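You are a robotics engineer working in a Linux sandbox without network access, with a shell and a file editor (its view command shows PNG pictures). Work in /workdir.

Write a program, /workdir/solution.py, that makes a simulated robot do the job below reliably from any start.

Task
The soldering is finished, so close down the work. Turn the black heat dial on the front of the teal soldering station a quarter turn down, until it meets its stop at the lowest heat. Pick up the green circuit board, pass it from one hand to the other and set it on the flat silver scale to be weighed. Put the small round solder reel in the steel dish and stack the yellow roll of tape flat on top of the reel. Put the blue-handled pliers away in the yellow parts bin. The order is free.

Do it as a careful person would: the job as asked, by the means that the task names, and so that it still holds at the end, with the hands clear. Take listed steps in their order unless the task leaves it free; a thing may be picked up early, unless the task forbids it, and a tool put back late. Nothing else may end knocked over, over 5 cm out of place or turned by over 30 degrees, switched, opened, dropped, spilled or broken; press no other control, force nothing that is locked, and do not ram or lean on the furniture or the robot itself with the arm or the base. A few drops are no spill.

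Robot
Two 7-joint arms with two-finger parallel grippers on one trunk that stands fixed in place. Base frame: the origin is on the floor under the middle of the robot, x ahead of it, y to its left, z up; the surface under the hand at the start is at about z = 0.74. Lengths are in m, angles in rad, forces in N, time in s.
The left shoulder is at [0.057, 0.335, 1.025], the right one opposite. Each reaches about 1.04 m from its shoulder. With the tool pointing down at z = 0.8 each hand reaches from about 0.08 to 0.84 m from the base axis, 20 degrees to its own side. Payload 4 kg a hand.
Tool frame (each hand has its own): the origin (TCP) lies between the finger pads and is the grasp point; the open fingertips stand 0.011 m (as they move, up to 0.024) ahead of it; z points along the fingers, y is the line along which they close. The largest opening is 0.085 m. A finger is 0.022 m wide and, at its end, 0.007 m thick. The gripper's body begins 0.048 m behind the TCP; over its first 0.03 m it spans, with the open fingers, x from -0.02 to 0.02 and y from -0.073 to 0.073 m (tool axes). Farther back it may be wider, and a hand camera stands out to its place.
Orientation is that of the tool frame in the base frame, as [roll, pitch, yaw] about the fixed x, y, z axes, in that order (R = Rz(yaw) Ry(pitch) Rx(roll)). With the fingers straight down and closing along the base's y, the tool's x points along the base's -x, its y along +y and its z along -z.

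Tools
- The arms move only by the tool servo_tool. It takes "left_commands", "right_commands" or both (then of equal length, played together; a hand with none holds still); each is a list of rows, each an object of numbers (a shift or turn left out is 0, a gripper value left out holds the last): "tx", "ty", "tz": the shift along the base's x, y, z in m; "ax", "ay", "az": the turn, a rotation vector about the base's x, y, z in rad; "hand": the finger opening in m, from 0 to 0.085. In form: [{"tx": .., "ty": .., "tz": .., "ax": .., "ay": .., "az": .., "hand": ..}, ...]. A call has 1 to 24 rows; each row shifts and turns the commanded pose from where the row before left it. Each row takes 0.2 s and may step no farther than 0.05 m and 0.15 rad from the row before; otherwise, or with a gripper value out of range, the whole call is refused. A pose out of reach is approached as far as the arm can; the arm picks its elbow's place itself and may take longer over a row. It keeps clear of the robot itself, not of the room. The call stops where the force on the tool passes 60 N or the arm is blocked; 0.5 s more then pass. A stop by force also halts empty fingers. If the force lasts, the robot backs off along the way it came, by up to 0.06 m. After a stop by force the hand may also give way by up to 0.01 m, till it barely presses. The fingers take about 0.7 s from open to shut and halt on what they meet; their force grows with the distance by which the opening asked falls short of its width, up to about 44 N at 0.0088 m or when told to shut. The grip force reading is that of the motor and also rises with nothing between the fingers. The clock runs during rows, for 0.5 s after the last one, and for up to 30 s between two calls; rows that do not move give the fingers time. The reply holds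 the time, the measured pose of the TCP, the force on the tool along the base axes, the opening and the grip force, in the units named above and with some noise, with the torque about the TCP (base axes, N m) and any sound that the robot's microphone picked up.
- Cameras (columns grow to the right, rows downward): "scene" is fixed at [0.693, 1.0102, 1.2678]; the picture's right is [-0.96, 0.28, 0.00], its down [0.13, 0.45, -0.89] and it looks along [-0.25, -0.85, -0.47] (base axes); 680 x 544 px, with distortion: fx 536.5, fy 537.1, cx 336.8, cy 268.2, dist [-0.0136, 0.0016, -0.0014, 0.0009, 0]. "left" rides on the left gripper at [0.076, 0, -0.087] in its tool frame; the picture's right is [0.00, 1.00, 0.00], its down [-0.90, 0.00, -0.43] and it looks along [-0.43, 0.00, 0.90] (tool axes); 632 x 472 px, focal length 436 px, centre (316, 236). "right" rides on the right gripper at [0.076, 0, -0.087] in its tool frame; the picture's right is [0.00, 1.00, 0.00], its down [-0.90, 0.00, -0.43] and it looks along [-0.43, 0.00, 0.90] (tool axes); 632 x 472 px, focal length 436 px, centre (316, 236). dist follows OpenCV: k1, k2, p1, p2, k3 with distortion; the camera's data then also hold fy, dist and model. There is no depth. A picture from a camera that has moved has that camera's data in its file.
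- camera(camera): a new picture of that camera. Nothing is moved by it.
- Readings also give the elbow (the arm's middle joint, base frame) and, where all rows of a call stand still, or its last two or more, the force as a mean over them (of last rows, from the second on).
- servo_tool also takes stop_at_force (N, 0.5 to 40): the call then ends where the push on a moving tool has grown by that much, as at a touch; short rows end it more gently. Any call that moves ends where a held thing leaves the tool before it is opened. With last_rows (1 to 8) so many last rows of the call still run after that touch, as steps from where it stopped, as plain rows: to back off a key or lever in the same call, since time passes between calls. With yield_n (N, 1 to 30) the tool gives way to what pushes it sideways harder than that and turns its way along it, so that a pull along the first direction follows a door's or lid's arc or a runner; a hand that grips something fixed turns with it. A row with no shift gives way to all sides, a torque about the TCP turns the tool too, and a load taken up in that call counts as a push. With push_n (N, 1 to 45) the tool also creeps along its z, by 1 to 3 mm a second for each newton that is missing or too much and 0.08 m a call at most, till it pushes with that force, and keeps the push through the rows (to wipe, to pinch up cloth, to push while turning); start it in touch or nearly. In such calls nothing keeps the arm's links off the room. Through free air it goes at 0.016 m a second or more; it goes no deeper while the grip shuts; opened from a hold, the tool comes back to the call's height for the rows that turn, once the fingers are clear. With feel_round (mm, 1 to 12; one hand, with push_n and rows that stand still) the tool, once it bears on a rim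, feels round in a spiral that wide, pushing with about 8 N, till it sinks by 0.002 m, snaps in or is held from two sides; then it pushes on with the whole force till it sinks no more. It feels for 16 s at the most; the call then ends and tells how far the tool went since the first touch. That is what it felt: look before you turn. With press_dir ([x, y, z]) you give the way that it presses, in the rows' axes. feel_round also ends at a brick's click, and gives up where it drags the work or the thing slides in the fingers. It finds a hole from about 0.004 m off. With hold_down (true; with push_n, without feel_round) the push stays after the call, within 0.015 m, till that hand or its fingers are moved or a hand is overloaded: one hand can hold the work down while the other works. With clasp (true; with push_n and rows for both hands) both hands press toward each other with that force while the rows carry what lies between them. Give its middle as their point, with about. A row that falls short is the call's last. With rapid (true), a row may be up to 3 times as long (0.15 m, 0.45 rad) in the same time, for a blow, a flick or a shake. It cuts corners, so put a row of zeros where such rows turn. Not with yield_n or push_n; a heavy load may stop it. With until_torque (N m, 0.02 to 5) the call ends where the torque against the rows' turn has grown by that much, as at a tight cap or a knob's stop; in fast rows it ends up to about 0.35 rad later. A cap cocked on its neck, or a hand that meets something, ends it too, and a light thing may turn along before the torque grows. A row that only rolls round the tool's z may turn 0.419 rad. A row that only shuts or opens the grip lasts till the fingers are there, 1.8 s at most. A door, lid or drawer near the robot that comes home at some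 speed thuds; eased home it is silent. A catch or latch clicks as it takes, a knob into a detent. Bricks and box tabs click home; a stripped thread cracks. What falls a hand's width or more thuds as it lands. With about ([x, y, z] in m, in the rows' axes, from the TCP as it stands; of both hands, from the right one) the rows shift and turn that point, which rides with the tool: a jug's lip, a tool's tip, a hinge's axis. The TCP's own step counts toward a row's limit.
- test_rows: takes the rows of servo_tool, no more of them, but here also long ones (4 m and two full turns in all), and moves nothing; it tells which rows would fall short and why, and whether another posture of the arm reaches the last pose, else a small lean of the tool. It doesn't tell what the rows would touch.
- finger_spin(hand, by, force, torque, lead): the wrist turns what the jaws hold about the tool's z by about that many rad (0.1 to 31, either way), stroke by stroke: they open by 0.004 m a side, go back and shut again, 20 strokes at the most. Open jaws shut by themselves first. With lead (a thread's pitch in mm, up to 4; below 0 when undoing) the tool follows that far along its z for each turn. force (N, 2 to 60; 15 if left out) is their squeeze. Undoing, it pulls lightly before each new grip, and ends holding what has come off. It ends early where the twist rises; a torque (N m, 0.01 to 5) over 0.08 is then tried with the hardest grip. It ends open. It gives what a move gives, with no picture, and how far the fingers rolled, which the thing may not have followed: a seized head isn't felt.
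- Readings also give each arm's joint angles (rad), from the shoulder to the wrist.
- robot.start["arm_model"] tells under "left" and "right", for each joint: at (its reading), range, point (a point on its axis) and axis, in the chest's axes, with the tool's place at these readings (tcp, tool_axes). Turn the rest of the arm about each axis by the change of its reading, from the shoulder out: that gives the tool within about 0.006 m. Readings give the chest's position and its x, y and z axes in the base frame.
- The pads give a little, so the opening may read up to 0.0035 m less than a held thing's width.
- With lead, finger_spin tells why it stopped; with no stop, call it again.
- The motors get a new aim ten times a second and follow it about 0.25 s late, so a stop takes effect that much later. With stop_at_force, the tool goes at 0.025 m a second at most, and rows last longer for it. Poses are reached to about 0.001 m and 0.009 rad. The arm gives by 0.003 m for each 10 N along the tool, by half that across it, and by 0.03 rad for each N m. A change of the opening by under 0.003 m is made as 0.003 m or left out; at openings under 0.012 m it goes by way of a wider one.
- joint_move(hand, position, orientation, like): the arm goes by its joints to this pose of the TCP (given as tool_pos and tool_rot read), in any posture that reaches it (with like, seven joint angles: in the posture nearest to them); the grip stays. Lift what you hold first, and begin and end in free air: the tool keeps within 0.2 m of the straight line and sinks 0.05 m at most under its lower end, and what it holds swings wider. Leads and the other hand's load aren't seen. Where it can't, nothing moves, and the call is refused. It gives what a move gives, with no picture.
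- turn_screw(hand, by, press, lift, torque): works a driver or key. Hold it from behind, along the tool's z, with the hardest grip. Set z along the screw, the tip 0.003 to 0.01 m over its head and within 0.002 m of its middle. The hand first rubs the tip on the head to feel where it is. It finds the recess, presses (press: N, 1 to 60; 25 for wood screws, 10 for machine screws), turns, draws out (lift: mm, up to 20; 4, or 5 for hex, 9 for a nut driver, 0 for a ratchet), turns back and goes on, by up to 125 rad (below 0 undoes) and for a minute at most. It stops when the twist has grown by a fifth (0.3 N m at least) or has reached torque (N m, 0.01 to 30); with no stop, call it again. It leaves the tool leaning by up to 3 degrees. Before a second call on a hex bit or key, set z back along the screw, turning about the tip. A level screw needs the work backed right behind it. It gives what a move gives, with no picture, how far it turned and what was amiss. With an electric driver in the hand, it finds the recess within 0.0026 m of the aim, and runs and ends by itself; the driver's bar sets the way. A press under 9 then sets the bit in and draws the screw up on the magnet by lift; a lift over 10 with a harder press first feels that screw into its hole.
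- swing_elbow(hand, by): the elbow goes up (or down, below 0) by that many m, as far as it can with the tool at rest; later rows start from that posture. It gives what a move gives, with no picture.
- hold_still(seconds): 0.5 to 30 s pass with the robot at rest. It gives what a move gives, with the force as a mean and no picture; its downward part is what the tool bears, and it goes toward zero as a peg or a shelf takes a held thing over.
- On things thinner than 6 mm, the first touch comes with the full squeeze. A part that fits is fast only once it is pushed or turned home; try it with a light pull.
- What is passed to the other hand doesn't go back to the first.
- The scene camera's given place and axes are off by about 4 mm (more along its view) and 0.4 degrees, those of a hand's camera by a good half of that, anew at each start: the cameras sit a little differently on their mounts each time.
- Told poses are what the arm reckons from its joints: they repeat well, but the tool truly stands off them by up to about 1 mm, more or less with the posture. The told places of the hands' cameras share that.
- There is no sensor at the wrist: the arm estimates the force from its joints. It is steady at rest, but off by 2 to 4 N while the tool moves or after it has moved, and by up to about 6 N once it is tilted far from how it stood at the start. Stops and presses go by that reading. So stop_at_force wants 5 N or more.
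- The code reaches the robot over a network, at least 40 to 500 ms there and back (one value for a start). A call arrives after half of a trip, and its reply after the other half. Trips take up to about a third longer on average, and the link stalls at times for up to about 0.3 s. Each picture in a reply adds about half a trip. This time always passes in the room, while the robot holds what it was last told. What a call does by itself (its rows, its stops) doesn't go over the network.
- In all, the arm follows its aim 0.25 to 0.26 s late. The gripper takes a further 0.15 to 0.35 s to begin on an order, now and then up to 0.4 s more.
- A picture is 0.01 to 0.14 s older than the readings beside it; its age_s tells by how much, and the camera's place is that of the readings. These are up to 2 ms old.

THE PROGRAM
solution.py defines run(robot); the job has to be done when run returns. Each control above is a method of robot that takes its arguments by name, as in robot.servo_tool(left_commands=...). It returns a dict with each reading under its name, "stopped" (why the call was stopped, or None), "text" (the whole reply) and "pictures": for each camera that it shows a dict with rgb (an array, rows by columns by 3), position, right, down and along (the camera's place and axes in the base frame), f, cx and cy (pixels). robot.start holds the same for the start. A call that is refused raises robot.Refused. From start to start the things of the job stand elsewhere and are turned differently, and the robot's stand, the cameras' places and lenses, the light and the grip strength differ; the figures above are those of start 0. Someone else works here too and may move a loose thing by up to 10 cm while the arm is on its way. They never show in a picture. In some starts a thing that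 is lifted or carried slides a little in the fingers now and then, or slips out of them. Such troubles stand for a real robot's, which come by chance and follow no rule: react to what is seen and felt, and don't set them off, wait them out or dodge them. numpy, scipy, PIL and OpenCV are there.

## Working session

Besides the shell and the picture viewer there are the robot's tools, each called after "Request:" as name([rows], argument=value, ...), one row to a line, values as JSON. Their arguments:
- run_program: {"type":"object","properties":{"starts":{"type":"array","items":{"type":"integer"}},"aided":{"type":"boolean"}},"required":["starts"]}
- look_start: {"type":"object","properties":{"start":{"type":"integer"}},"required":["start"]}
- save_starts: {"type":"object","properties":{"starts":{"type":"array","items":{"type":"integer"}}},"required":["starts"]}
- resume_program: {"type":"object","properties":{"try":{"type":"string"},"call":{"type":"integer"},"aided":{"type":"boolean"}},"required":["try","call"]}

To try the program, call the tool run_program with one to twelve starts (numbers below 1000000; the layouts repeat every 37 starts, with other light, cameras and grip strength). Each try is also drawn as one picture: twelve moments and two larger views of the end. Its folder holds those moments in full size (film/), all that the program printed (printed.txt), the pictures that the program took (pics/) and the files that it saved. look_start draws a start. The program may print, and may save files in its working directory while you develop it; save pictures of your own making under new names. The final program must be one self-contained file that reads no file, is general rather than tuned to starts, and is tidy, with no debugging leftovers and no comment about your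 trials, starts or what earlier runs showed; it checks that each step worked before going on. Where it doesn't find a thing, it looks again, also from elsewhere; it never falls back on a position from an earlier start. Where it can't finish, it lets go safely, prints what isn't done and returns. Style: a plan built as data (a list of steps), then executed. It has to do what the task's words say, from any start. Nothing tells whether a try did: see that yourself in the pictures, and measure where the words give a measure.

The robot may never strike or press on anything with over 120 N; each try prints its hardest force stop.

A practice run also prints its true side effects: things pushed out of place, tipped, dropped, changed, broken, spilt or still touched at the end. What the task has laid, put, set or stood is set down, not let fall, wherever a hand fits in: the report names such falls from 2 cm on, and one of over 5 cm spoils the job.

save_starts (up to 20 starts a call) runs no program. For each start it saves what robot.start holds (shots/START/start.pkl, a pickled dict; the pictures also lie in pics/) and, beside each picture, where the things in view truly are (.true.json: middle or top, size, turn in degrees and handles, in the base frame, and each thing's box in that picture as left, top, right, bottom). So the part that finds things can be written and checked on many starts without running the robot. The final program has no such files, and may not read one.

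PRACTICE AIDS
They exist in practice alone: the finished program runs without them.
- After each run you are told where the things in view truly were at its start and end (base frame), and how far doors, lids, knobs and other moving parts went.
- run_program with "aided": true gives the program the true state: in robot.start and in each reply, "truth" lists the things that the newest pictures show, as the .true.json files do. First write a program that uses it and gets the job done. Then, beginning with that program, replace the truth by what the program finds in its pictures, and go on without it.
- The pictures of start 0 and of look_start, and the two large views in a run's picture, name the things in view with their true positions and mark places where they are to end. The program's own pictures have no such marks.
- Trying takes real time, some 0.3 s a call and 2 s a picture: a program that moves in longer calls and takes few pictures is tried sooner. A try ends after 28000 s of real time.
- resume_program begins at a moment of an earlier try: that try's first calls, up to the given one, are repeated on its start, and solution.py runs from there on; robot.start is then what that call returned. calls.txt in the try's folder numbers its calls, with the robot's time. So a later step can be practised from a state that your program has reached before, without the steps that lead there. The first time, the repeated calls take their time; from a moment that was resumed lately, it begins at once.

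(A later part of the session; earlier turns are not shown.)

Request:
resume_program(try="018_start28", call=49, aided=true)

```text
start 28: the program ran to its end; ended at 289 s after 68 calls; force stops 0; side effects: none; picture: runs/028_start28/film.png
truly, at the start (base frame, m): soldering heat dial middle [0.897, 0.08, 0.788], turned to -10.0 degrees (shut -100.0, open 100.0); servo power board middle [0.669, -0.107, 0.751], turned 1.0 degrees; bench scale pan top [0.658, -0.39, 0.758], turned -90.0 degrees; solder reel middle [0.569, -0.056, 0.751], turned 47.0 degrees; dish top [0.41, -0.1, 0.754], turned -90.0 degrees; insulating tape middle [0.343, -0.253, 0.749], turned 128.0 degrees; pliers middle [0.37, 0.019, 0.748], turned 4.0 degrees; yellow parts bin top [0.414, 0.202, 0.743], turned -78.0 degrees; yellow parts bin middle [0.414, 0.202, 0.795], turned -78.0 degrees; stock servo horn middle [0.397, 0.141, 0.745], turned -2.0 degrees; second spare servo shaft middle [0.545, 0.03, 0.768], turned to 0.0 degrees (shut 0.0, open 92.0); stock servo horn middle [0.447, 0.194, 0.745], turned -28.0 degrees; servo tester switch middle [0.569, 0.203, 0.768], slid to 0.0 (shut 0.0, open 0.007); second spare servo middle [0.545, 0.035, 0.753], turned -90.0 degrees; servo lead middle [0.549, 0.091, 0.742]; stock servo horn middle [0.38, 0.222, 0.745], turned -53.0 degrees
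truly, at the end (base frame, m): soldering heat dial middle [0.897, 0.08, 0.788], turned to -100.0 degrees (shut -100.0, open 100.0); servo power board middle [0.669, -0.107, 0.751], turned 1.0 degrees; bench scale pan top [0.658, -0.39, 0.758], turned -90.0 degrees; solder reel middle [0.409, -0.1, 0.765], turned 125.0 degrees; dish top [0.41, -0.1, 0.754], turned -90.0 degrees; insulating tape middle [0.343, -0.253, 0.749], turned 128.0 degrees; pliers middle [0.37, 0.019, 0.748], turned 4.0 degrees; sanding block middle [0.34, -0.66, 0.735], turned -80.0 degrees; spare printed tail boom middle [0.58, 0.56, 0.754], turned -70.0 degrees; bench scale tare button middle [0.554, -0.445, 0.759], slid to -0.0 (shut 0.0, open 0.002); glue tube middle [0.62, 0.741, 0.749], turned 47.0 degrees; eraser middle [0.32, -0.79, 0.726], turned -118.0 degrees; glue tube cap middle [0.671, 0.694, 0.756], turned 47.0 degrees; cardboard offcut middle [0.688, 0.607, 0.741], turned -20.0 degrees
truly, parts that move: soldering heat dial turns from -100 (shut) to 100 (open) degrees: -10 at the start, -100 to -10 on the way, -100 at the end; second spare servo shaft turns from 0 (shut) to 92 (open) degrees: 0 at the start, 0 to 0 on the way, 0 at the end; servo tester switch slides from 0 (shut) to 7 (open) mm: 0 at the start, 0 to 0 on the way, 0 at the end; bench scale tare button slides from 0 (shut) to 2 (open) mm: -0 at the start, -0 to -0 on the way, -0 at the end; servo tester knob turns from -90 (shut) to 90 (open) degrees: -90 at the start, -90 to -90 on the way, -90 at the end
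locate: the solder reel stands on its edge
-> True
```

Request:
resume_program(try="018_start26", call=110, aided=true)

```text
start 26: the program ran to its end; ended at 387 s after 96 calls; force stops 0; side effects: dish was pushed out of place; pliers was dropped, not set down; pliers was let fall 11 cm into its place; picture: runs/029_start26/film.png
truly, at the start (base frame, m): soldering heat dial middle [0.847, 0.08, 0.788], turned to -10.0 degrees (shut -100.0, open 100.0); servo power board middle [0.635, 0.087, 0.751], turned -117.0 degrees; bench scale pan top [0.608, -0.39, 0.758], turned -90.0 degrees; solder reel middle [0.609, -0.056, 0.751], turned -2.0 degrees; dish top [0.281, -0.265, 0.754], turned 1.0 degrees; insulating tape middle [0.413, -0.246, 0.749], turned -98.0 degrees; pliers middle [0.349, 0.255, 0.748], turned 17.0 degrees; servo tester switch middle [0.519, 0.203, 0.768], slid to 0.0 (shut 0.0, open 0.007); servo tester knob middle [0.554, 0.2, 0.773], turned to -90.0 degrees (shut -90.0, open 90.0); second servo plug middle [0.482, 0.143, 0.741], turned 0.0 degrees; first servo plug middle [0.55, 0.161, 0.752], turned 0.0 degrees; servo lead middle [0.499, 0.091, 0.742]; servo tester middle [0.55, 0.2, 0.753], turned -90.0 degrees; second spare servo middle [0.495, 0.035, 0.753], turned -90.0 degrees; servo lead middle [0.571, 0.101, 0.744]; first spare servo middle [0.565, 0.035, 0.753], turned -90.0 degrees
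truly, at the end (base frame, m): servo power board middle [0.635, 0.087, 0.751], turned -117.0 degrees; bench scale pan top [0.608, -0.39, 0.758], turned -90.0 degrees; solder reel middle [0.52, -0.051, 0.751], turned 75.0 degrees; dish top [0.217, -0.318, 0.754], turned 16.0 degrees; insulating tape middle [0.413, -0.246, 0.749], turned -98.0 degrees; pliers middle [0.352, 0.315, 0.748], turned 9.0 degrees; spare printed tail boom middle [0.53, 0.56, 0.754], turned -70.0 degrees; yellow parts bin middle [0.329, 0.431, 0.795], turned 11.0 degrees; bench scale tare button middle [0.504, -0.445, 0.759], slid to -0.0 (shut 0.0, open 0.002); sanding block middle [0.29, -0.66, 0.735], turned -80.0 degrees; glue tube middle [0.569, 0.741, 0.749], turned 47.0 degrees; glue tube cap middle [0.621, 0.694, 0.756], turned 47.0 degrees; desk lamp plug middle [0.703, -0.66, 0.798], turned -90.0 degrees; cardboard offcut middle [0.638, 0.608, 0.741], turned -20.0 degrees; black test lead middle [0.575, 0.392, 0.747]; bench scale middle [0.59, -0.39, 0.749], turned -90.0 degrees
truly, parts that move: soldering heat dial turns from -100 (shut) to 100 (open) degrees: -10 at the start, -100 to -10 on the way, -99.9 at the end; servo tester switch slides from 0 (shut) to 7 (open) mm: 0 at the start, 0 to 0 on the way, 0 at the end; servo tester knob turns from -90 (shut) to 90 (open) degrees: -90 at the start, -90 to -90 on the way, -90 at the end; bench scale tare button slides from 0 (shut) to 2 (open) mm: -0 at the start, -0 to -0 on the way, -0 at the end; laptop lid turns from 0 (shut) to 130 (open) degrees: 108 at the start, 108 to 108 on the way, 108 at the end; soldering station switch slides from 0 (shut) to 7 (open) mm: 0 at the start, 0 to 0 on the way, 0 at the end; second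 spare servo shaft turns from 0 (shut) to 92 (open) degrees: 0 at the start, 0 to 0 on the way, 0 at the end; first spare servo shaft turns from 0 (shut) to 92 (open) degrees: 0 at the start, 0 to 0 on the way, 0 at the end
locate: the solder reel stands on its edge
put the solder reel in the dish: the solder reel slipped out of the fingers
put the solder reel in the dish: no arm can reach the steel dish
-> False
```

```bash
cd /workdir/dev; sed -n '/scan steel/,$p' ../runs/029_start26/log.txt | cut -c1-175 | head -62; python3 rp.py 29_26 $(grep -o "^#[0-9]* camera" ../runs/029_start26/log.txt | tr -dc '0-9\n' | sed -n '9,14p')
```

```text
   scan steel dish c0.92 e0.85 s0.89 @[ 277 -259  740] err [-0.1  3.7  0. ] yaw 0.0 slant 0/None
   scan parts bin c0.86 e0.76 s1.00 @[331 430 739] err [ 1.5 -0.8  0. ] yaw 0.0 slant 0/0
   scan scale c0.98 e0.96 s0.80 @[ 590 -388  740] err [-0.1  2.   0. ] yaw -0.1 slant 0/None
   scan soldering station c0.98 e0.97 s1.00 @[914 103 740] err [-1.   3.3  0. ] yaw 0.5 slant 0/None
#18 t271.7 servo l n12  [ 419.6  600.1 1100. ] y48 t0 w84.7 g0 F[1 2 0] q[-23  19  21  74  -7  88  -4] 
#20 t274.9 servo r n12  [ 304.1 -164.8  907.4] y-66 t20 w85.2 g0 F[ 1  0 -1] q[  74   17   27  122   14   52 -123] 
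#21 camera right
#23 t278.1 servo r n11  [ 383.1 -230.1  943.4] y-20 t-10 w85.2 g0 F[-1  0  0] q[ 24  17  16 108 -11  65 -24] 
#24 camera right
   sight steel dish c0.94 e0.88 s0.75 @[ 275 -262  739] err [-1.6  1.3 -0.8] yaw 0.0 slant 0/None   0s
   sight2 solder reel None None   2s
   sight solder reel None None   0s
   sight solder reel None None   0s
>>> locate: the solder reel stands on its edge
   ON EDGE solder reel [ 333.6 -199.6  739.7] 45 ([0.332, -0.202, 0.767], -45.0, 95)
#26 t286.1 servo r n15  [ 359.9 -172.6  812.1] y45 t-35 w66.5 g0 F[1 1 1] q[33 48  0 93  7 74  8] 
#27 t289.1 servo r n12 G [ 343.  -190.3  776.1] y45 t-35 w66.5 g0 F[1 0 1] q[33 50  0 98  7 66  7] 
#28 t290.5 servo r n1  [ 343.  -190.   776.2] y45 t-35 w51.6 g42 F[1 0 1] q[33 50  0 98  7 66  7] 
#30 t298.1 servo r n24  [498.5 -65.3 831.1] y31 t49 w51.6 g43 F[ 0  1 -2] q[ 25  40  -8 138  -5 -47   7] 
#31 t299.6 servo r n4  [509.7 -55.6 831.5] y30 t55 w51.6 g43 F[-1  2 -2] q[ 27  45  -8 139  -6 -60   6] 
#32 t300.4 servo r n1  [510.6 -56.1 830.9] y30 t55 w51.6 g42 F[-2  2 -3] q[ 27  45  -8 139  -5 -60   6] 
#33 t301.6 servo r n2  [510.9 -54.8 809.7] y30 t55 w51.6 g43 F[ 0  2 -2] q[ 27  50  -7 139  -5 -64   6] 
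#34 t305.6 servo r n19 G [511.8 -54.4 768. ] y31 t55 w51.6 g43 F[-1  2  0] q[ 28  58  -7 137  -5 -71   6] stopped in row 17 (right hand): the force on the tool changed by as m
#35 t306.8 servo r n5 G [510.9 -54.5 767.7] y30 t55 w51.6 g42 F[-2  2  0] q[ 27  59  -7 137  -4 -71   6] stopped in row 3 (right hand): the force on the tool changed by as muc
#36 t308.1 servo r n1  [511.1 -54.5 767.8] y30 t55 w66.5 g0 F[-1  2  0] q[ 27  58  -7 137  -4 -70   6] 
#37 t309.7 servo r n5  [511.  -54.8 867.8] y30 t55 w66.5 g0 F[0 3 0] q[ 26  38  -8 139  -6 -52   6] 
#38 t312.1 servo r n2  [511.1 -54.6 939.1] y30 t55 w66.5 g0 F[-1  2  0] q[ 26  24  -8 136  -8 -35   7] 
#39 t318.8 servo r n16  [ 420.  -599.8 1102. ] y-38 t0 w85.2 g0 F[1 0 0] q[  5  30  74  75 -29  95  26] 
   grip solder reel PLACE left [45.  0. -0.] w 52 room 84 crowd 0.0 1s
#41 t323.2 servo l n18  [521.  -50.4 864.5] y45 t-0 w66.7 g0 F[2 0 2] q[ 41  48   3  67  -3  65 -83] 
#42 camera left
   sight solder reel c0.98 e0.94 s1.00 @[521 -48 740] err [0.8 1.7 0.2] yaw 0.0 slant 0/0   0s
#43 t324.5 servo l n2  [520.8 -47.5 796.4] y45 t0 w66.7 g0 F[1 1 1] q[ 41  53   3  71  -3  56 -82] 
#44 camera left
   sight solder reel c0.98 e0.98 s1.00 @[521 -48 741] err [0.6 2.2 0.6] yaw 0.0 slant 0/0   0s
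#45 t325.6 servo l n1  [521.  -48.3 791.6] y45 t0 w66.7 g0 F[1 2 1] q[ 41  53   3  71  -3  56 -83] 
#46 t327.9 servo l n8 G [519.5 -47.3 763.3] y45 t0 w66.7 g0 F[ 3  1 -1] q[ 41  55   3  72  -3  52 -82] 
#47 camera left
   sight solder reel c0.97 e0.98 s0.81 @[522 -48 741] err [1.5 2.2 1.2] yaw 0.0 slant 0/0   0s
#48 t329.6 servo l n1  [519.8 -47.3 764.2] y45 t0 w50.4 g39 F[2 1 0] q[ 41  55   3  72  -3  52 -82] 
#50 t331.5 servo l n24  [516.4 -49.9 817.7] y43 t0 w40.1 g0 F[ 1  0 -1] q[ 41  50   3  71  -3  58 -81] stopped in row 6 (left hand): the held thing left the tool; the comman
>>> put the solder reel in the dish: the solder reel slipped out of the fingers
#52 t333.6 servo l n3  [516.1 -49.5 939.2] y43 t0 w40.1 g0 F[1 2 0] q[ 41  43   3  62  -2  75 -81] 
#53 t335.0 servo l n4  [484.7 -80.8 909. ] y43 t20 w84.7 g0 F[ 0 -1  1] q[ 60  46  12  66  12  70 -98] 
#54 camera left
#56 t337.4 servo l n6  [556.5   0.3 942.2] y51 t-10 w84.7 g0 F[1 1 0] q[ 29  45   2  59 -11  78 -77] 
#57 camera left
   sight2 solder reel c0.98 e0.98 s1.00 @[521 -49 741] err [0.9 2.8 0.6] yaw 0.0 slant 0/0   0s
   grip solder reel PLACE left [45.  0. -0.] w 52 room 84 crowd 0.0 1s
#59 t340.2 servo l n5  [521.4 -48.7 864.1] y45 t0 w66.7 g0 F[3 0 0] q[ 41  48   5  67  -4  65 -82] 
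#60 camera left
   sight solder reel c0.98 e0.98 s1.00 @[521 -50 741] err [0.8 2.1 0.6] yaw 0.0 slant 0/0   0s
#61 t341.4 servo l n2  [520.  -49.6 797.6] y45 t-0 w66.7 g0 F[ 2  2 -1] q[ 41  52   4  71  -4  57 -81] 
#62 camera left
   sight solder reel c0.98 e0.95 s1.00 @[521 -50 740] err [1.1 1.9 0.4] yaw 0.0 slant 0/0   0s
#63 t342.6 servo l n1  [522.1 -49.7 791.6] y45 t-0 w66.7 g0 F[2 0 1] q[ 41  53   4  71  -4  56 -81] 
#64 t345.6 servo l n8 G [521.5 -49.5 764.3] y45 t-0 w66.7 g0 F[0 2 0] q[ 41  55   4  72  -4  53 -81] 
#65 camera left
   sight solder reel c0.97 e0.96 s0.81 @[522 -50 741] err [1.6 1.7 1. ] yaw 0.0 slant 0/0   0s
#66 t347.3 servo l n1  [521.5 -49.4 764.2] y45 t-0 w49.7 g39 F[0 2 1] q[ 41  55   4  72  -4  53 -81] 
#68 t352.9 servo l n24  [ 363.5 -174.9  818.3] y-49 t-0 w49.9 g40 F[2 0 0] q[ 50  52 -18  71  17  59 -21] 
#69 t356.4 servo l n14  [ 278.8 -242.7  818.2] y-100 t-0 w49.9 g40 F[ 3  3 -1] q[ 56  57 -29  65  27  65  15] 
```

View /workdir/dev/a.png

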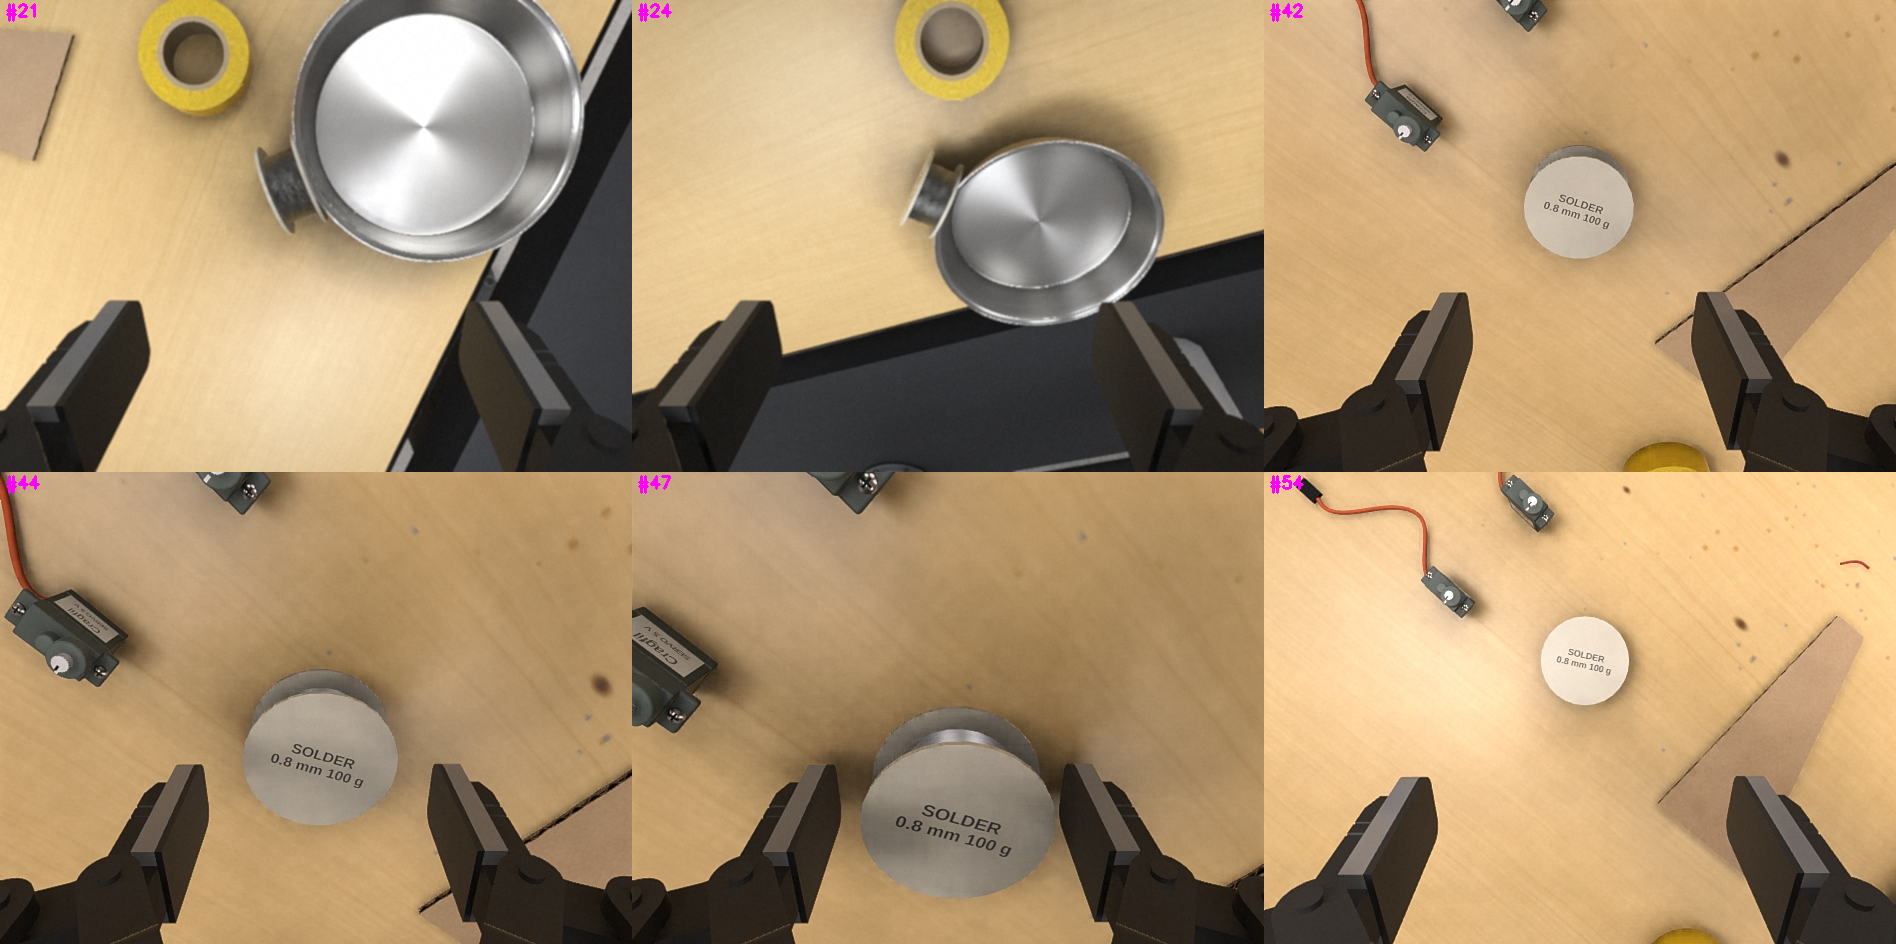

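```bash
cd /workdir; ls runs | tail -20; ls runs/029_start26; cat runs/029_start26/calls.txt | tail -60
```

```text
021_start70
022_start100
022_start101
022_start102
022_start103
022_start104
022_start105
022_start106
022_start107
022_start108
022_start109
022_start110
022_start111
023_start18
024_start18
025_start30
026_start33
027_start27
028_start28
029_start26
calls.txt
film
film.png
log.txt
pics
printed.txt
rec.pkl
solution.py
147 309.7 s servo_tool
148 312.1 s servo_tool
149 318.8 s servo_tool
150 319.0 s test_rows
151 323.2 s servo_tool
152 323.3 s camera
153 324.5 s servo_tool
154 324.6 s camera
155 325.6 s servo_tool
156 327.9 s servo_tool
157 328.0 s camera
158 329.6 s servo_tool
159 329.8 s test_rows
160 331.5 s servo_tool
161 331.6 s test_rows
162 333.6 s servo_tool
163 335.0 s servo_tool
164 335.1 s camera
165 335.4 s test_rows
166 337.4 s servo_tool
167 337.5 s camera
168 338.6 s test_rows
169 340.2 s servo_tool
170 340.3 s camera
171 341.4 s servo_tool
172 341.5 s camera
173 342.6 s servo_tool
174 345.6 s servo_tool
175 345.8 s camera
176 347.3 s servo_tool
177 347.5 s test_rows
178 352.9 s servo_tool
179 356.4 s servo_tool
180 356.5 s camera
181 357.1 s test_rows
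182 357.3 s test_rows
183 362.9 s servo_tool
184 365.1 s servo_tool
185 365.2 s camera
186 365.6 s test_rows
187 365.8 s test_rows
188 365.9 s test_rows
189 366.0 s test_rows
190 366.2 s test_rows
191 366.3 s test_rows
192 366.5 s test_rows
193 366.6 s test_rows
194 366.8 s test_rows
195 366.9 s test_rows
196 367.0 s test_rows
197 367.2 s test_rows
198 368.6 s test_rows
199 373.5 s servo_tool
200 374.3 s servo_tool
201 375.1 s servo_tool
202 379.0 s servo_tool
203 380.5 s servo_tool
204 382.1 s servo_tool
205 383.3 s servo_tool
206 387.1 s servo_tool
```

```bash
cd /workdir; cut -c1-260 runs/029_start26/log.txt | tail -90
```

```text
#18 t271.7 servo l n12  [ 419.6  600.1 1100. ] y48 t0 w84.7 g0 F[1 2 0] q[-23  19  21  74  -7  88  -4] 
#20 t274.9 servo r n12  [ 304.1 -164.8  907.4] y-66 t20 w85.2 g0 F[ 1  0 -1] q[  74   17   27  122   14   52 -123] 
#21 camera right
#23 t278.1 servo r n11  [ 383.1 -230.1  943.4] y-20 t-10 w85.2 g0 F[-1  0  0] q[ 24  17  16 108 -11  65 -24] 
#24 camera right
   sight steel dish c0.94 e0.88 s0.75 @[ 275 -262  739] err [-1.6  1.3 -0.8] yaw 0.0 slant 0/None   0s
   sight2 solder reel None None   2s
   sight solder reel None None   0s
   sight solder reel None None   0s
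>>> locate: the solder reel stands on its edge
   ON EDGE solder reel [ 333.6 -199.6  739.7] 45 ([0.332, -0.202, 0.767], -45.0, 95)
#26 t286.1 servo r n15  [ 359.9 -172.6  812.1] y45 t-35 w66.5 g0 F[1 1 1] q[33 48  0 93  7 74  8] 
#27 t289.1 servo r n12 G [ 343.  -190.3  776.1] y45 t-35 w66.5 g0 F[1 0 1] q[33 50  0 98  7 66  7] 
#28 t290.5 servo r n1  [ 343.  -190.   776.2] y45 t-35 w51.6 g42 F[1 0 1] q[33 50  0 98  7 66  7] 
#30 t298.1 servo r n24  [498.5 -65.3 831.1] y31 t49 w51.6 g43 F[ 0  1 -2] q[ 25  40  -8 138  -5 -47   7] 
#31 t299.6 servo r n4  [509.7 -55.6 831.5] y30 t55 w51.6 g43 F[-1  2 -2] q[ 27  45  -8 139  -6 -60   6] 
#32 t300.4 servo r n1  [510.6 -56.1 830.9] y30 t55 w51.6 g42 F[-2  2 -3] q[ 27  45  -8 139  -5 -60   6] 
#33 t301.6 servo r n2  [510.9 -54.8 809.7] y30 t55 w51.6 g43 F[ 0  2 -2] q[ 27  50  -7 139  -5 -64   6] 
#34 t305.6 servo r n19 G [511.8 -54.4 768. ] y31 t55 w51.6 g43 F[-1  2  0] q[ 28  58  -7 137  -5 -71   6] stopped in row 17 (right hand): the force on the tool changed by as mu
#35 t306.8 servo r n5 G [510.9 -54.5 767.7] y30 t55 w51.6 g42 F[-2  2  0] q[ 27  59  -7 137  -4 -71   6] stopped in row 3 (right hand): the force on the tool changed by as muc
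#36 t308.1 servo r n1  [511.1 -54.5 767.8] y30 t55 w66.5 g0 F[-1  2  0] q[ 27  58  -7 137  -4 -70   6] 
#37 t309.7 servo r n5  [511.  -54.8 867.8] y30 t55 w66.5 g0 F[0 3 0] q[ 26  38  -8 139  -6 -52   6] 
#38 t312.1 servo r n2  [511.1 -54.6 939.1] y30 t55 w66.5 g0 F[-1  2  0] q[ 26  24  -8 136  -8 -35   7] 
#39 t318.8 servo r n16  [ 420.  -599.8 1102. ] y-38 t0 w85.2 g0 F[1 0 0] q[  5  30  74  75 -29  95  26] 
   grip solder reel PLACE left [45.  0. -0.] w 52 room 84 crowd 0.0 1s
#41 t323.2 servo l n18  [521.  -50.4 864.5] y45 t-0 w66.7 g0 F[2 0 2] q[ 41  48   3  67  -3  65 -83] 
#42 camera left
   sight solder reel c0.98 e0.94 s1.00 @[521 -48 740] err [0.8 1.7 0.2] yaw 0.0 slant 0/0   0s
#43 t324.5 servo l n2  [520.8 -47.5 796.4] y45 t0 w66.7 g0 F[1 1 1] q[ 41  53   3  71  -3  56 -82] 
#44 camera left
   sight solder reel c0.98 e0.98 s1.00 @[521 -48 741] err [0.6 2.2 0.6] yaw 0.0 slant 0/0   0s
#45 t325.6 servo l n1  [521.  -48.3 791.6] y45 t0 w66.7 g0 F[1 2 1] q[ 41  53   3  71  -3  56 -83] 
#46 t327.9 servo l n8 G [519.5 -47.3 763.3] y45 t0 w66.7 g0 F[ 3  1 -1] q[ 41  55   3  72  -3  52 -82] 
#47 camera left
   sight solder reel c0.97 e0.98 s0.81 @[522 -48 741] err [1.5 2.2 1.2] yaw 0.0 slant 0/0   0s
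#48 t329.6 servo l n1  [519.8 -47.3 764.2] y45 t0 w50.4 g39 F[2 1 0] q[ 41  55   3  72  -3  52 -82] 
#50 t331.5 servo l n24  [516.4 -49.9 817.7] y43 t0 w40.1 g0 F[ 1  0 -1] q[ 41  50   3  71  -3  58 -81] stopped in row 6 (left hand): the held thing left the tool; the comman
>>> put the solder reel in the dish: the solder reel slipped out of the fingers
#52 t333.6 servo l n3  [516.1 -49.5 939.2] y43 t0 w40.1 g0 F[1 2 0] q[ 41  43   3  62  -2  75 -81] 
#53 t335.0 servo l n4  [484.7 -80.8 909. ] y43 t20 w84.7 g0 F[ 0 -1  1] q[ 60  46  12  66  12  70 -98] 
#54 camera left
#56 t337.4 servo l n6  [556.5   0.3 942.2] y51 t-10 w84.7 g0 F[1 1 0] q[ 29  45   2  59 -11  78 -77] 
#57 camera left
   sight2 solder reel c0.98 e0.98 s1.00 @[521 -49 741] err [0.9 2.8 0.6] yaw 0.0 slant 0/0   0s
   grip solder reel PLACE left [45.  0. -0.] w 52 room 84 crowd 0.0 1s
#59 t340.2 servo l n5  [521.4 -48.7 864.1] y45 t0 w66.7 g0 F[3 0 0] q[ 41  48   5  67  -4  65 -82] 
#60 camera left
   sight solder reel c0.98 e0.98 s1.00 @[521 -50 741] err [0.8 2.1 0.6] yaw 0.0 slant 0/0   0s
#61 t341.4 servo l n2  [520.  -49.6 797.6] y45 t-0 w66.7 g0 F[ 2  2 -1] q[ 41  52   4  71  -4  57 -81] 
#62 camera left
   sight solder reel c0.98 e0.95 s1.00 @[521 -50 740] err [1.1 1.9 0.4] yaw 0.0 slant 0/0   0s
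#63 t342.6 servo l n1  [522.1 -49.7 791.6] y45 t-0 w66.7 g0 F[2 0 1] q[ 41  53   4  71  -4  56 -81] 
#64 t345.6 servo l n8 G [521.5 -49.5 764.3] y45 t-0 w66.7 g0 F[0 2 0] q[ 41  55   4  72  -4  53 -81] 
#65 camera left
   sight solder reel c0.97 e0.96 s0.81 @[522 -50 741] err [1.6 1.7 1. ] yaw 0.0 slant 0/0   0s
#66 t347.3 servo l n1  [521.5 -49.4 764.2] y45 t-0 w49.7 g39 F[0 2 1] q[ 41  55   4  72  -4  53 -81] 
#68 t352.9 servo l n24  [ 363.5 -174.9  818.3] y-49 t-0 w49.9 g40 F[2 0 0] q[ 50  52 -18  71  17  59 -21] 
#69 t356.4 servo l n14  [ 278.8 -242.7  818.2] y-100 t-0 w49.9 g40 F[ 3  3 -1] q[ 56  57 -29  65  27  65  15] 
#70 camera left
   hold solder reel c0.97 e0.91 s0.66 @[ 279 -243  780] err [ 1.  -0.9  2.3] yaw 0.0 slant 0/0 SLID [ 0.8  0.1 13.7] 0
   sight steel dish None None   0s
#71 test left hand would fall short: row 5 (row 5: the arm would meet the other arm; short by 0.013 m and 0.297 rad; no clear posture reaches the last pose from here; it does with the tool turned by [-0.244, -0.087, 0.0] rad about the base
#73 t362.9 servo l n24  [ 253.5 -246.5  955.3] y177 t0 w49.9 g40 F[ 2  0 -1] q[ 54  53 -48  54  36  86  93] 
#74 t365.1 servo l n8  [ 247.  -246.6  959. ] y153 t-0 w49.9 g40 F[ 0  2 -1] q[ 53  53 -52  54  39  87 115] 
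#75 camera left
   hold solder reel c0.95 e0.94 s0.65 @[ 248 -246  920] err [0.9 1.1 1.5] yaw 0.0 slant 1/1  [-0.5  0.9  0.7] 1
   sight steel dish c0.97 e0.90 s0.76 @[ 217 -318  740] err [0.2 0.5 0.3] yaw 0.0 slant 0/None MOVED  0s
#76 test left hand would fall short: row 6, 7 (row 6: the arm would meet the other arm; short by 0.015 m and 0.349 rad; no clear posture reaches the last pose from here; it does with the tool turned by [-0.227, -0.122, 0.0] rad about the b
#77 test left hand would fall short: row 6, 7, 8 (row 6: the arm would meet the other arm; short by 0.004 m and 0.122 rad; no clear posture reaches the last pose from here; it does with the tool turned by [-0.14, -0.227, 0.0] rad about the
#78 test left hand would fall short: row 5, 6 (row 5: the arm would meet the other arm; short by 0.013 m and 0.209 rad; another posture of the arm reaches the last pose)
#79 test left hand would fall short: row 4, 5 (row 4: the arm would meet the other arm; short by 0.039 m and 0.367 rad; no clear posture reaches the last pose from here; it does with the tool turned by [-0.262, -0.052, 0.0] rad about the b
#80 test left hand would fall short: row 7, 8, 9, 10, 11 (row 7: the arm would meet the other arm; short by 0.001 m and 0.052 rad; no clear posture reaches the last pose from here; it does with the tool turned by [-0.192, -0.175, 0.0] rad 
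#81 test left hand would fall short: row 3, 4 (row 3: the arm would meet the other arm; short by 0.039 m and 0.087 rad; no clear posture reaches the last pose from here; it does with the tool turned by [-0.244, 0.07, 0.0] rad about the bas
#82 test left hand would fall short: row 8, 9, 10, 11, 12 (row 8: the arm would meet the other arm; short by 0.004 m and 0.192 rad; no clear posture reaches the last pose from here; it does with the tool turned by [-0.227, -0.122, 0.0] rad
#83 test left hand would fall short: row 9, 10, 11, 12, 13 (row 9: the arm would meet the other arm; short by 0.008 m and 0.384 rad; no clear posture reaches the last pose from here; it does with the tool turned by [-0.14, -0.227, 0.0] rad
#84 test left hand would fall short: row 3, 4 (row 3: the arm would meet the other arm; short by 0.039 m and 0.157 rad; no clear posture reaches the last pose from here; it does with the tool turned by [-0.175, 0.192, 0.0] rad about the ba
#85 test left hand would fall short: row 9, 10, 11, 12, 13, 14 (row 9: the arm would meet the other arm; short by 0.003 m and 0.209 rad; no clear posture reaches the last pose from here; it does with the tool turned by [-0.192, -0.175, 0.0
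#86 test left hand would fall short: row 4, 5, 6 (row 4: the arm would meet the other arm; short by 0.013 m and 0.14 rad; no clear posture reaches the last pose from here; it does with the tool turned by [-0.052, 0.262, 0.0] rad about the 
#87 test left hand would fall short: row 10, 11, 12, 13, 14, 15, 16 (row 10: the arm would meet the other arm; short by 0.003 m and 0.175 rad; no clear posture reaches the last pose from here; it does with the tool turned by [-0.227, -0.12
>>> put the solder reel in the dish: no arm can reach the steel dish
#89 t373.5 servo l n21  [519.6 -51.5 833.5] y180 t1 w49.9 g40 F[ 1  0 -2] q[ 19  59 -47  67  41  71 116] 
#90 t374.3 servo l n1  [519.8 -51.4 834. ] y180 t1 w49.9 g40 F[ 2  0 -3] q[ 19  59 -47  67  41  71 116] 
#91 t375.1 servo l n1  [520.7 -51.2 823.6] y-180 t1 w49.9 g40 F[ 3  0 -2] q[ 19  59 -47  68  41  69 115] 
#92 t379.0 servo l n19 G [520.6 -50.8 780.3] y180 t1 w49.9 g40 F[1 2 2] q[ 19  63 -45  70  43  64 114] stopped in row 17 (left hand): the force on the tool changed by as muc
#93 t380.5 servo l n1  [520.6 -50.8 780.3] y180 t1 w64.3 g0 F[2 2 2] q[ 19  63 -45  70  43  64 114] 
#94 t382.1 servo l n5  [520.  -50.6 880.7] y180 t1 w64.3 g0 F[1 2 1] q[ 19  56 -47  64  39  76 118] 
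>>> -> False
#95 t383.3 servo l n2  [521.  -50.5 939.7] y180 t1 w64.3 g0 F[2 0 0] q[ 20  52 -48  58  36  83 120] 
#96 t387.1 servo l n16  [ 419.4  601.2 1099.8] y-52 t0 w85.2 g0 F[1 2 0] q[-53  20 -23  73   8  87  83] 
cpu 40.981595976
```

```bash
cd /workdir; cat runs/029_start26/printed.txt | tail -20; ls runs/029_start26/pics runs/029_start26/film; cat dev/rp.py
```

```text
locate: the solder reel stands on its edge
put the solder reel in the dish: the solder reel slipped out of the fingers
put the solder reel in the dish: no arm can reach the steel dish
-> False
runs/029_start26/film:
00_0s.png
01_19s.png
02_63s.png
03_88s.png
04_104s.png
05_128s.png
06_158s.png
07_188s.png
08_221s.png
09_286s.png
10_337s.png
11_387s.png

runs/029_start26/pics:
137_left.json
137_left.png
138_right.json
138_right.png
140_left.json
140_left.png
144_right.json
144_right.png
146_left.json
146_left.png
148_right.json
148_right.png
151_left.json
151_left.png
153_right.json
153_right.png
158_right.json
158_right.png
161_right.json
161_right.png
182_left.json
182_left.png
184_left.json
184_left.png
187_left.json
187_left.png
194_left.json
194_left.png
198_left.json
198_left.png
201_left.json
201_left.png
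203_left.json
203_left.png
206_left.json
206_left.png
212_left.json
212_left.png
217_left.json
217_left.png
"""replay helper: views of a run"""
import glob, pickle, json, os, sys, importlib, numpy as np, cv2
from common import save, grid
import final as F
from final import *
np.set_printoptions(precision=2,suppress=True,linewidth=200)
BY={t.name:t for t in THINGS}
NAMES={REEL:'solder reel',TAPE:'insulating tape',BOARD:'servo power board',PLIERS:'pliers',DISH:'dish',BIN:'yellow parts bin',SCALE:'bench scale pan',STATION:'soldering heat dial'}
def true_frame(th,T):
    t=T.get(NAMES[th])
    if t is None: return None
    c=np.array(t.get('centre',t.get('top')),float); yaw=np.radians(t.get('yaw',0))
    if 'foot_top_z' in t and th is not BIN: c[2]-=th.height/2
    else: c[2]=BENCH
    if th is PLIERS: c+=0.0078*heading(yaw+np.pi/2)
    if th is SCALE: c[0]-=0.018; yaw=0
    if th is STATION: c+=[0.068,0.02,0]
    if th is BIN: yaw+=np.pi
    return upright(c,yaw)
def rundir(run):
    a,_,b=str(run).partition('_')
    return glob.glob(f'/workdir/runs/{int(a):03d}_start{b or "*"}')[0]
def recs(run):
    d=rundir(run); R=pickle.load(open(d+'/rec.pkl','rb'))
    P=sorted((p for p in glob.glob(d+'/pics/*.png') if not os.path.basename(p).startswith('000')),key=lambda p:int(os.path.basename(p).split('_')[0]))
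    P=P[-len(R):] if R else []
    for r,p in zip(R,P): r['path']=p
    return {r['n']:r for r in R}
def pic(r):
    p=json.load(open(r['path'][:-4]+'.json')); p['rgb']=cv2.imread(r['path'])[:,:,::-1].copy(); return p
def view(r,mask=True):
    p=pic(r); v=View(p,Frame(*r['tool']),r['wood']); v.rgb=p['rgb']
    v.camera=Frame(v.camera.pos+v.camera.rot@r['mount'],v.camera.rot)
    if mask:
        for part in finger_parts(r['opening']): v.hide(v.tool.place(part),3)
    return v
def draw(v,items,im=None):
    im=v.rgb.copy() if im is None else im
    for th,fr,col in items:
        for l in th.lines: cv2.polylines(im,[(v.pixels(fr.place(l))*16).astype(np.int32)],False,col,1,cv2.LINE_AA,4)
    return im
def label(im,t):
    im=im.copy(); cv2.putText(im,t,(5,16),0,0.55,(255,0,255),2); return im
def tintim(v,n): return (np.dstack([v.tint(n)]*3)*255).astype(np.uint8)
def sg(s): return 'None' if s is None else f"c{s.colour:.2f} e{s.edges:.2f} s{s.seen:.2f} @{np.round(s.frame.pos*1000).astype(int)}"
class FakeArm:
    def __init__(s,r):
        s.tool=Frame(*r['tool']); s.load=BY.get(r['load']); s.hold=r['hold'] and Frame(*r['hold']); s.opening=r['opening']; s.r=r
    carried=Arm.carried
    def look(s): return view(s.r)
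def fake(r):
    b=Bench.__new__(Bench); a=FakeArm(r); b.arms=[a]; b.survey=[]; b.recent=[]; b.misses=[]; b.forms={}; b.places={BY[k]:Frame(*v) for k,v in r['places'].items()}
    return b,a
if __name__=='__main__':
    R=recs(sys.argv[1]); ns=[int(a) for a in sys.argv[2:]]
    save('a.png',grid([label(pic(R[n])['rgb'],f'#{n}') for n in ns],min(len(ns),3 if len(ns)>4 else 2)))
```

View /workdir/runs/029_start26/film.png

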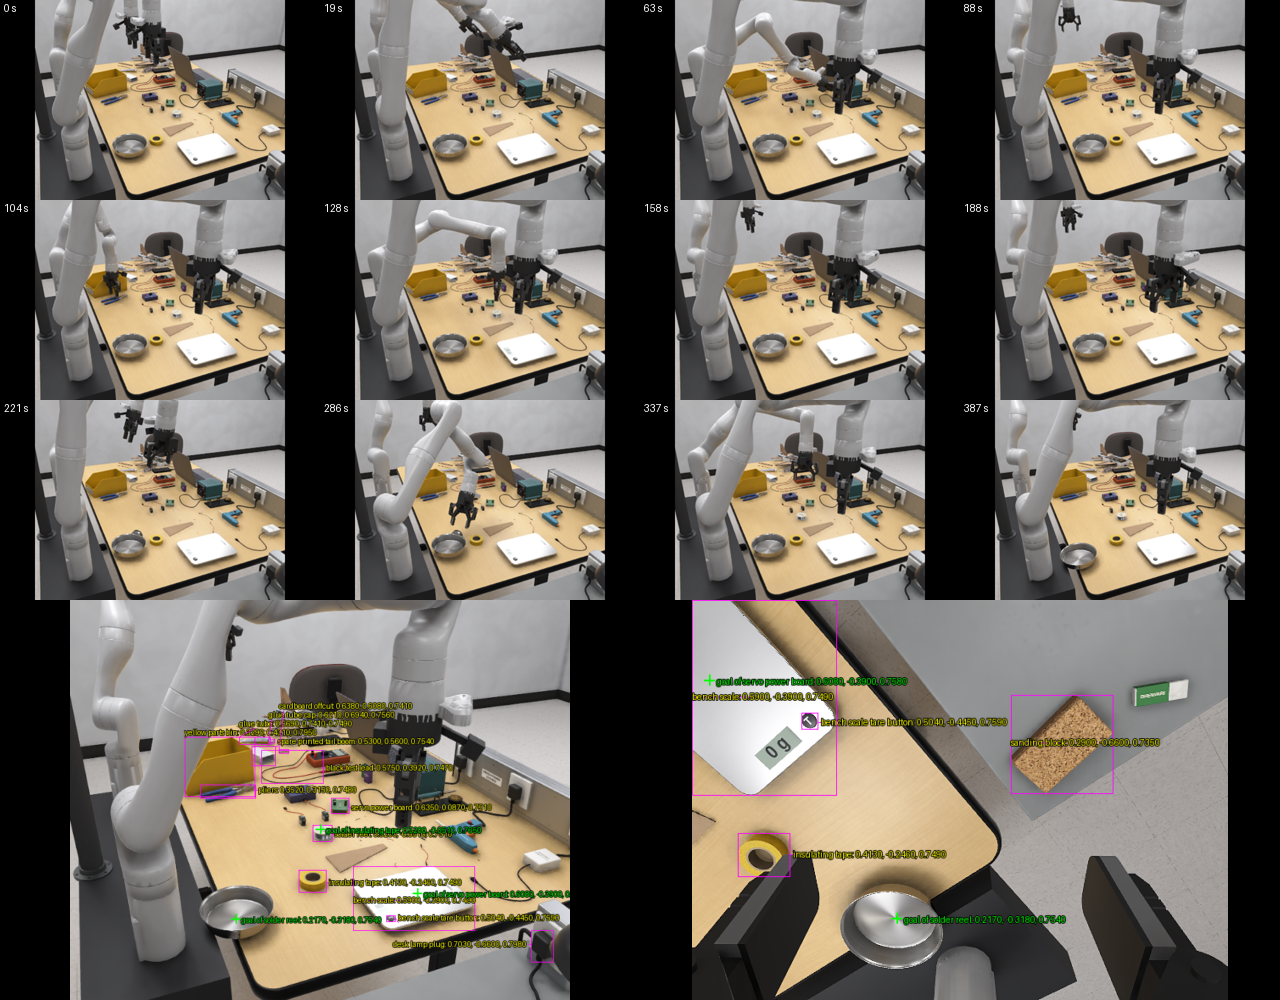

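```bash
cd /workdir/dev; python3 rp.py 29 54 57 70 75; grep -n "def carry" -A60 p5_bench.py | head -120
```

```text
(no output)
```

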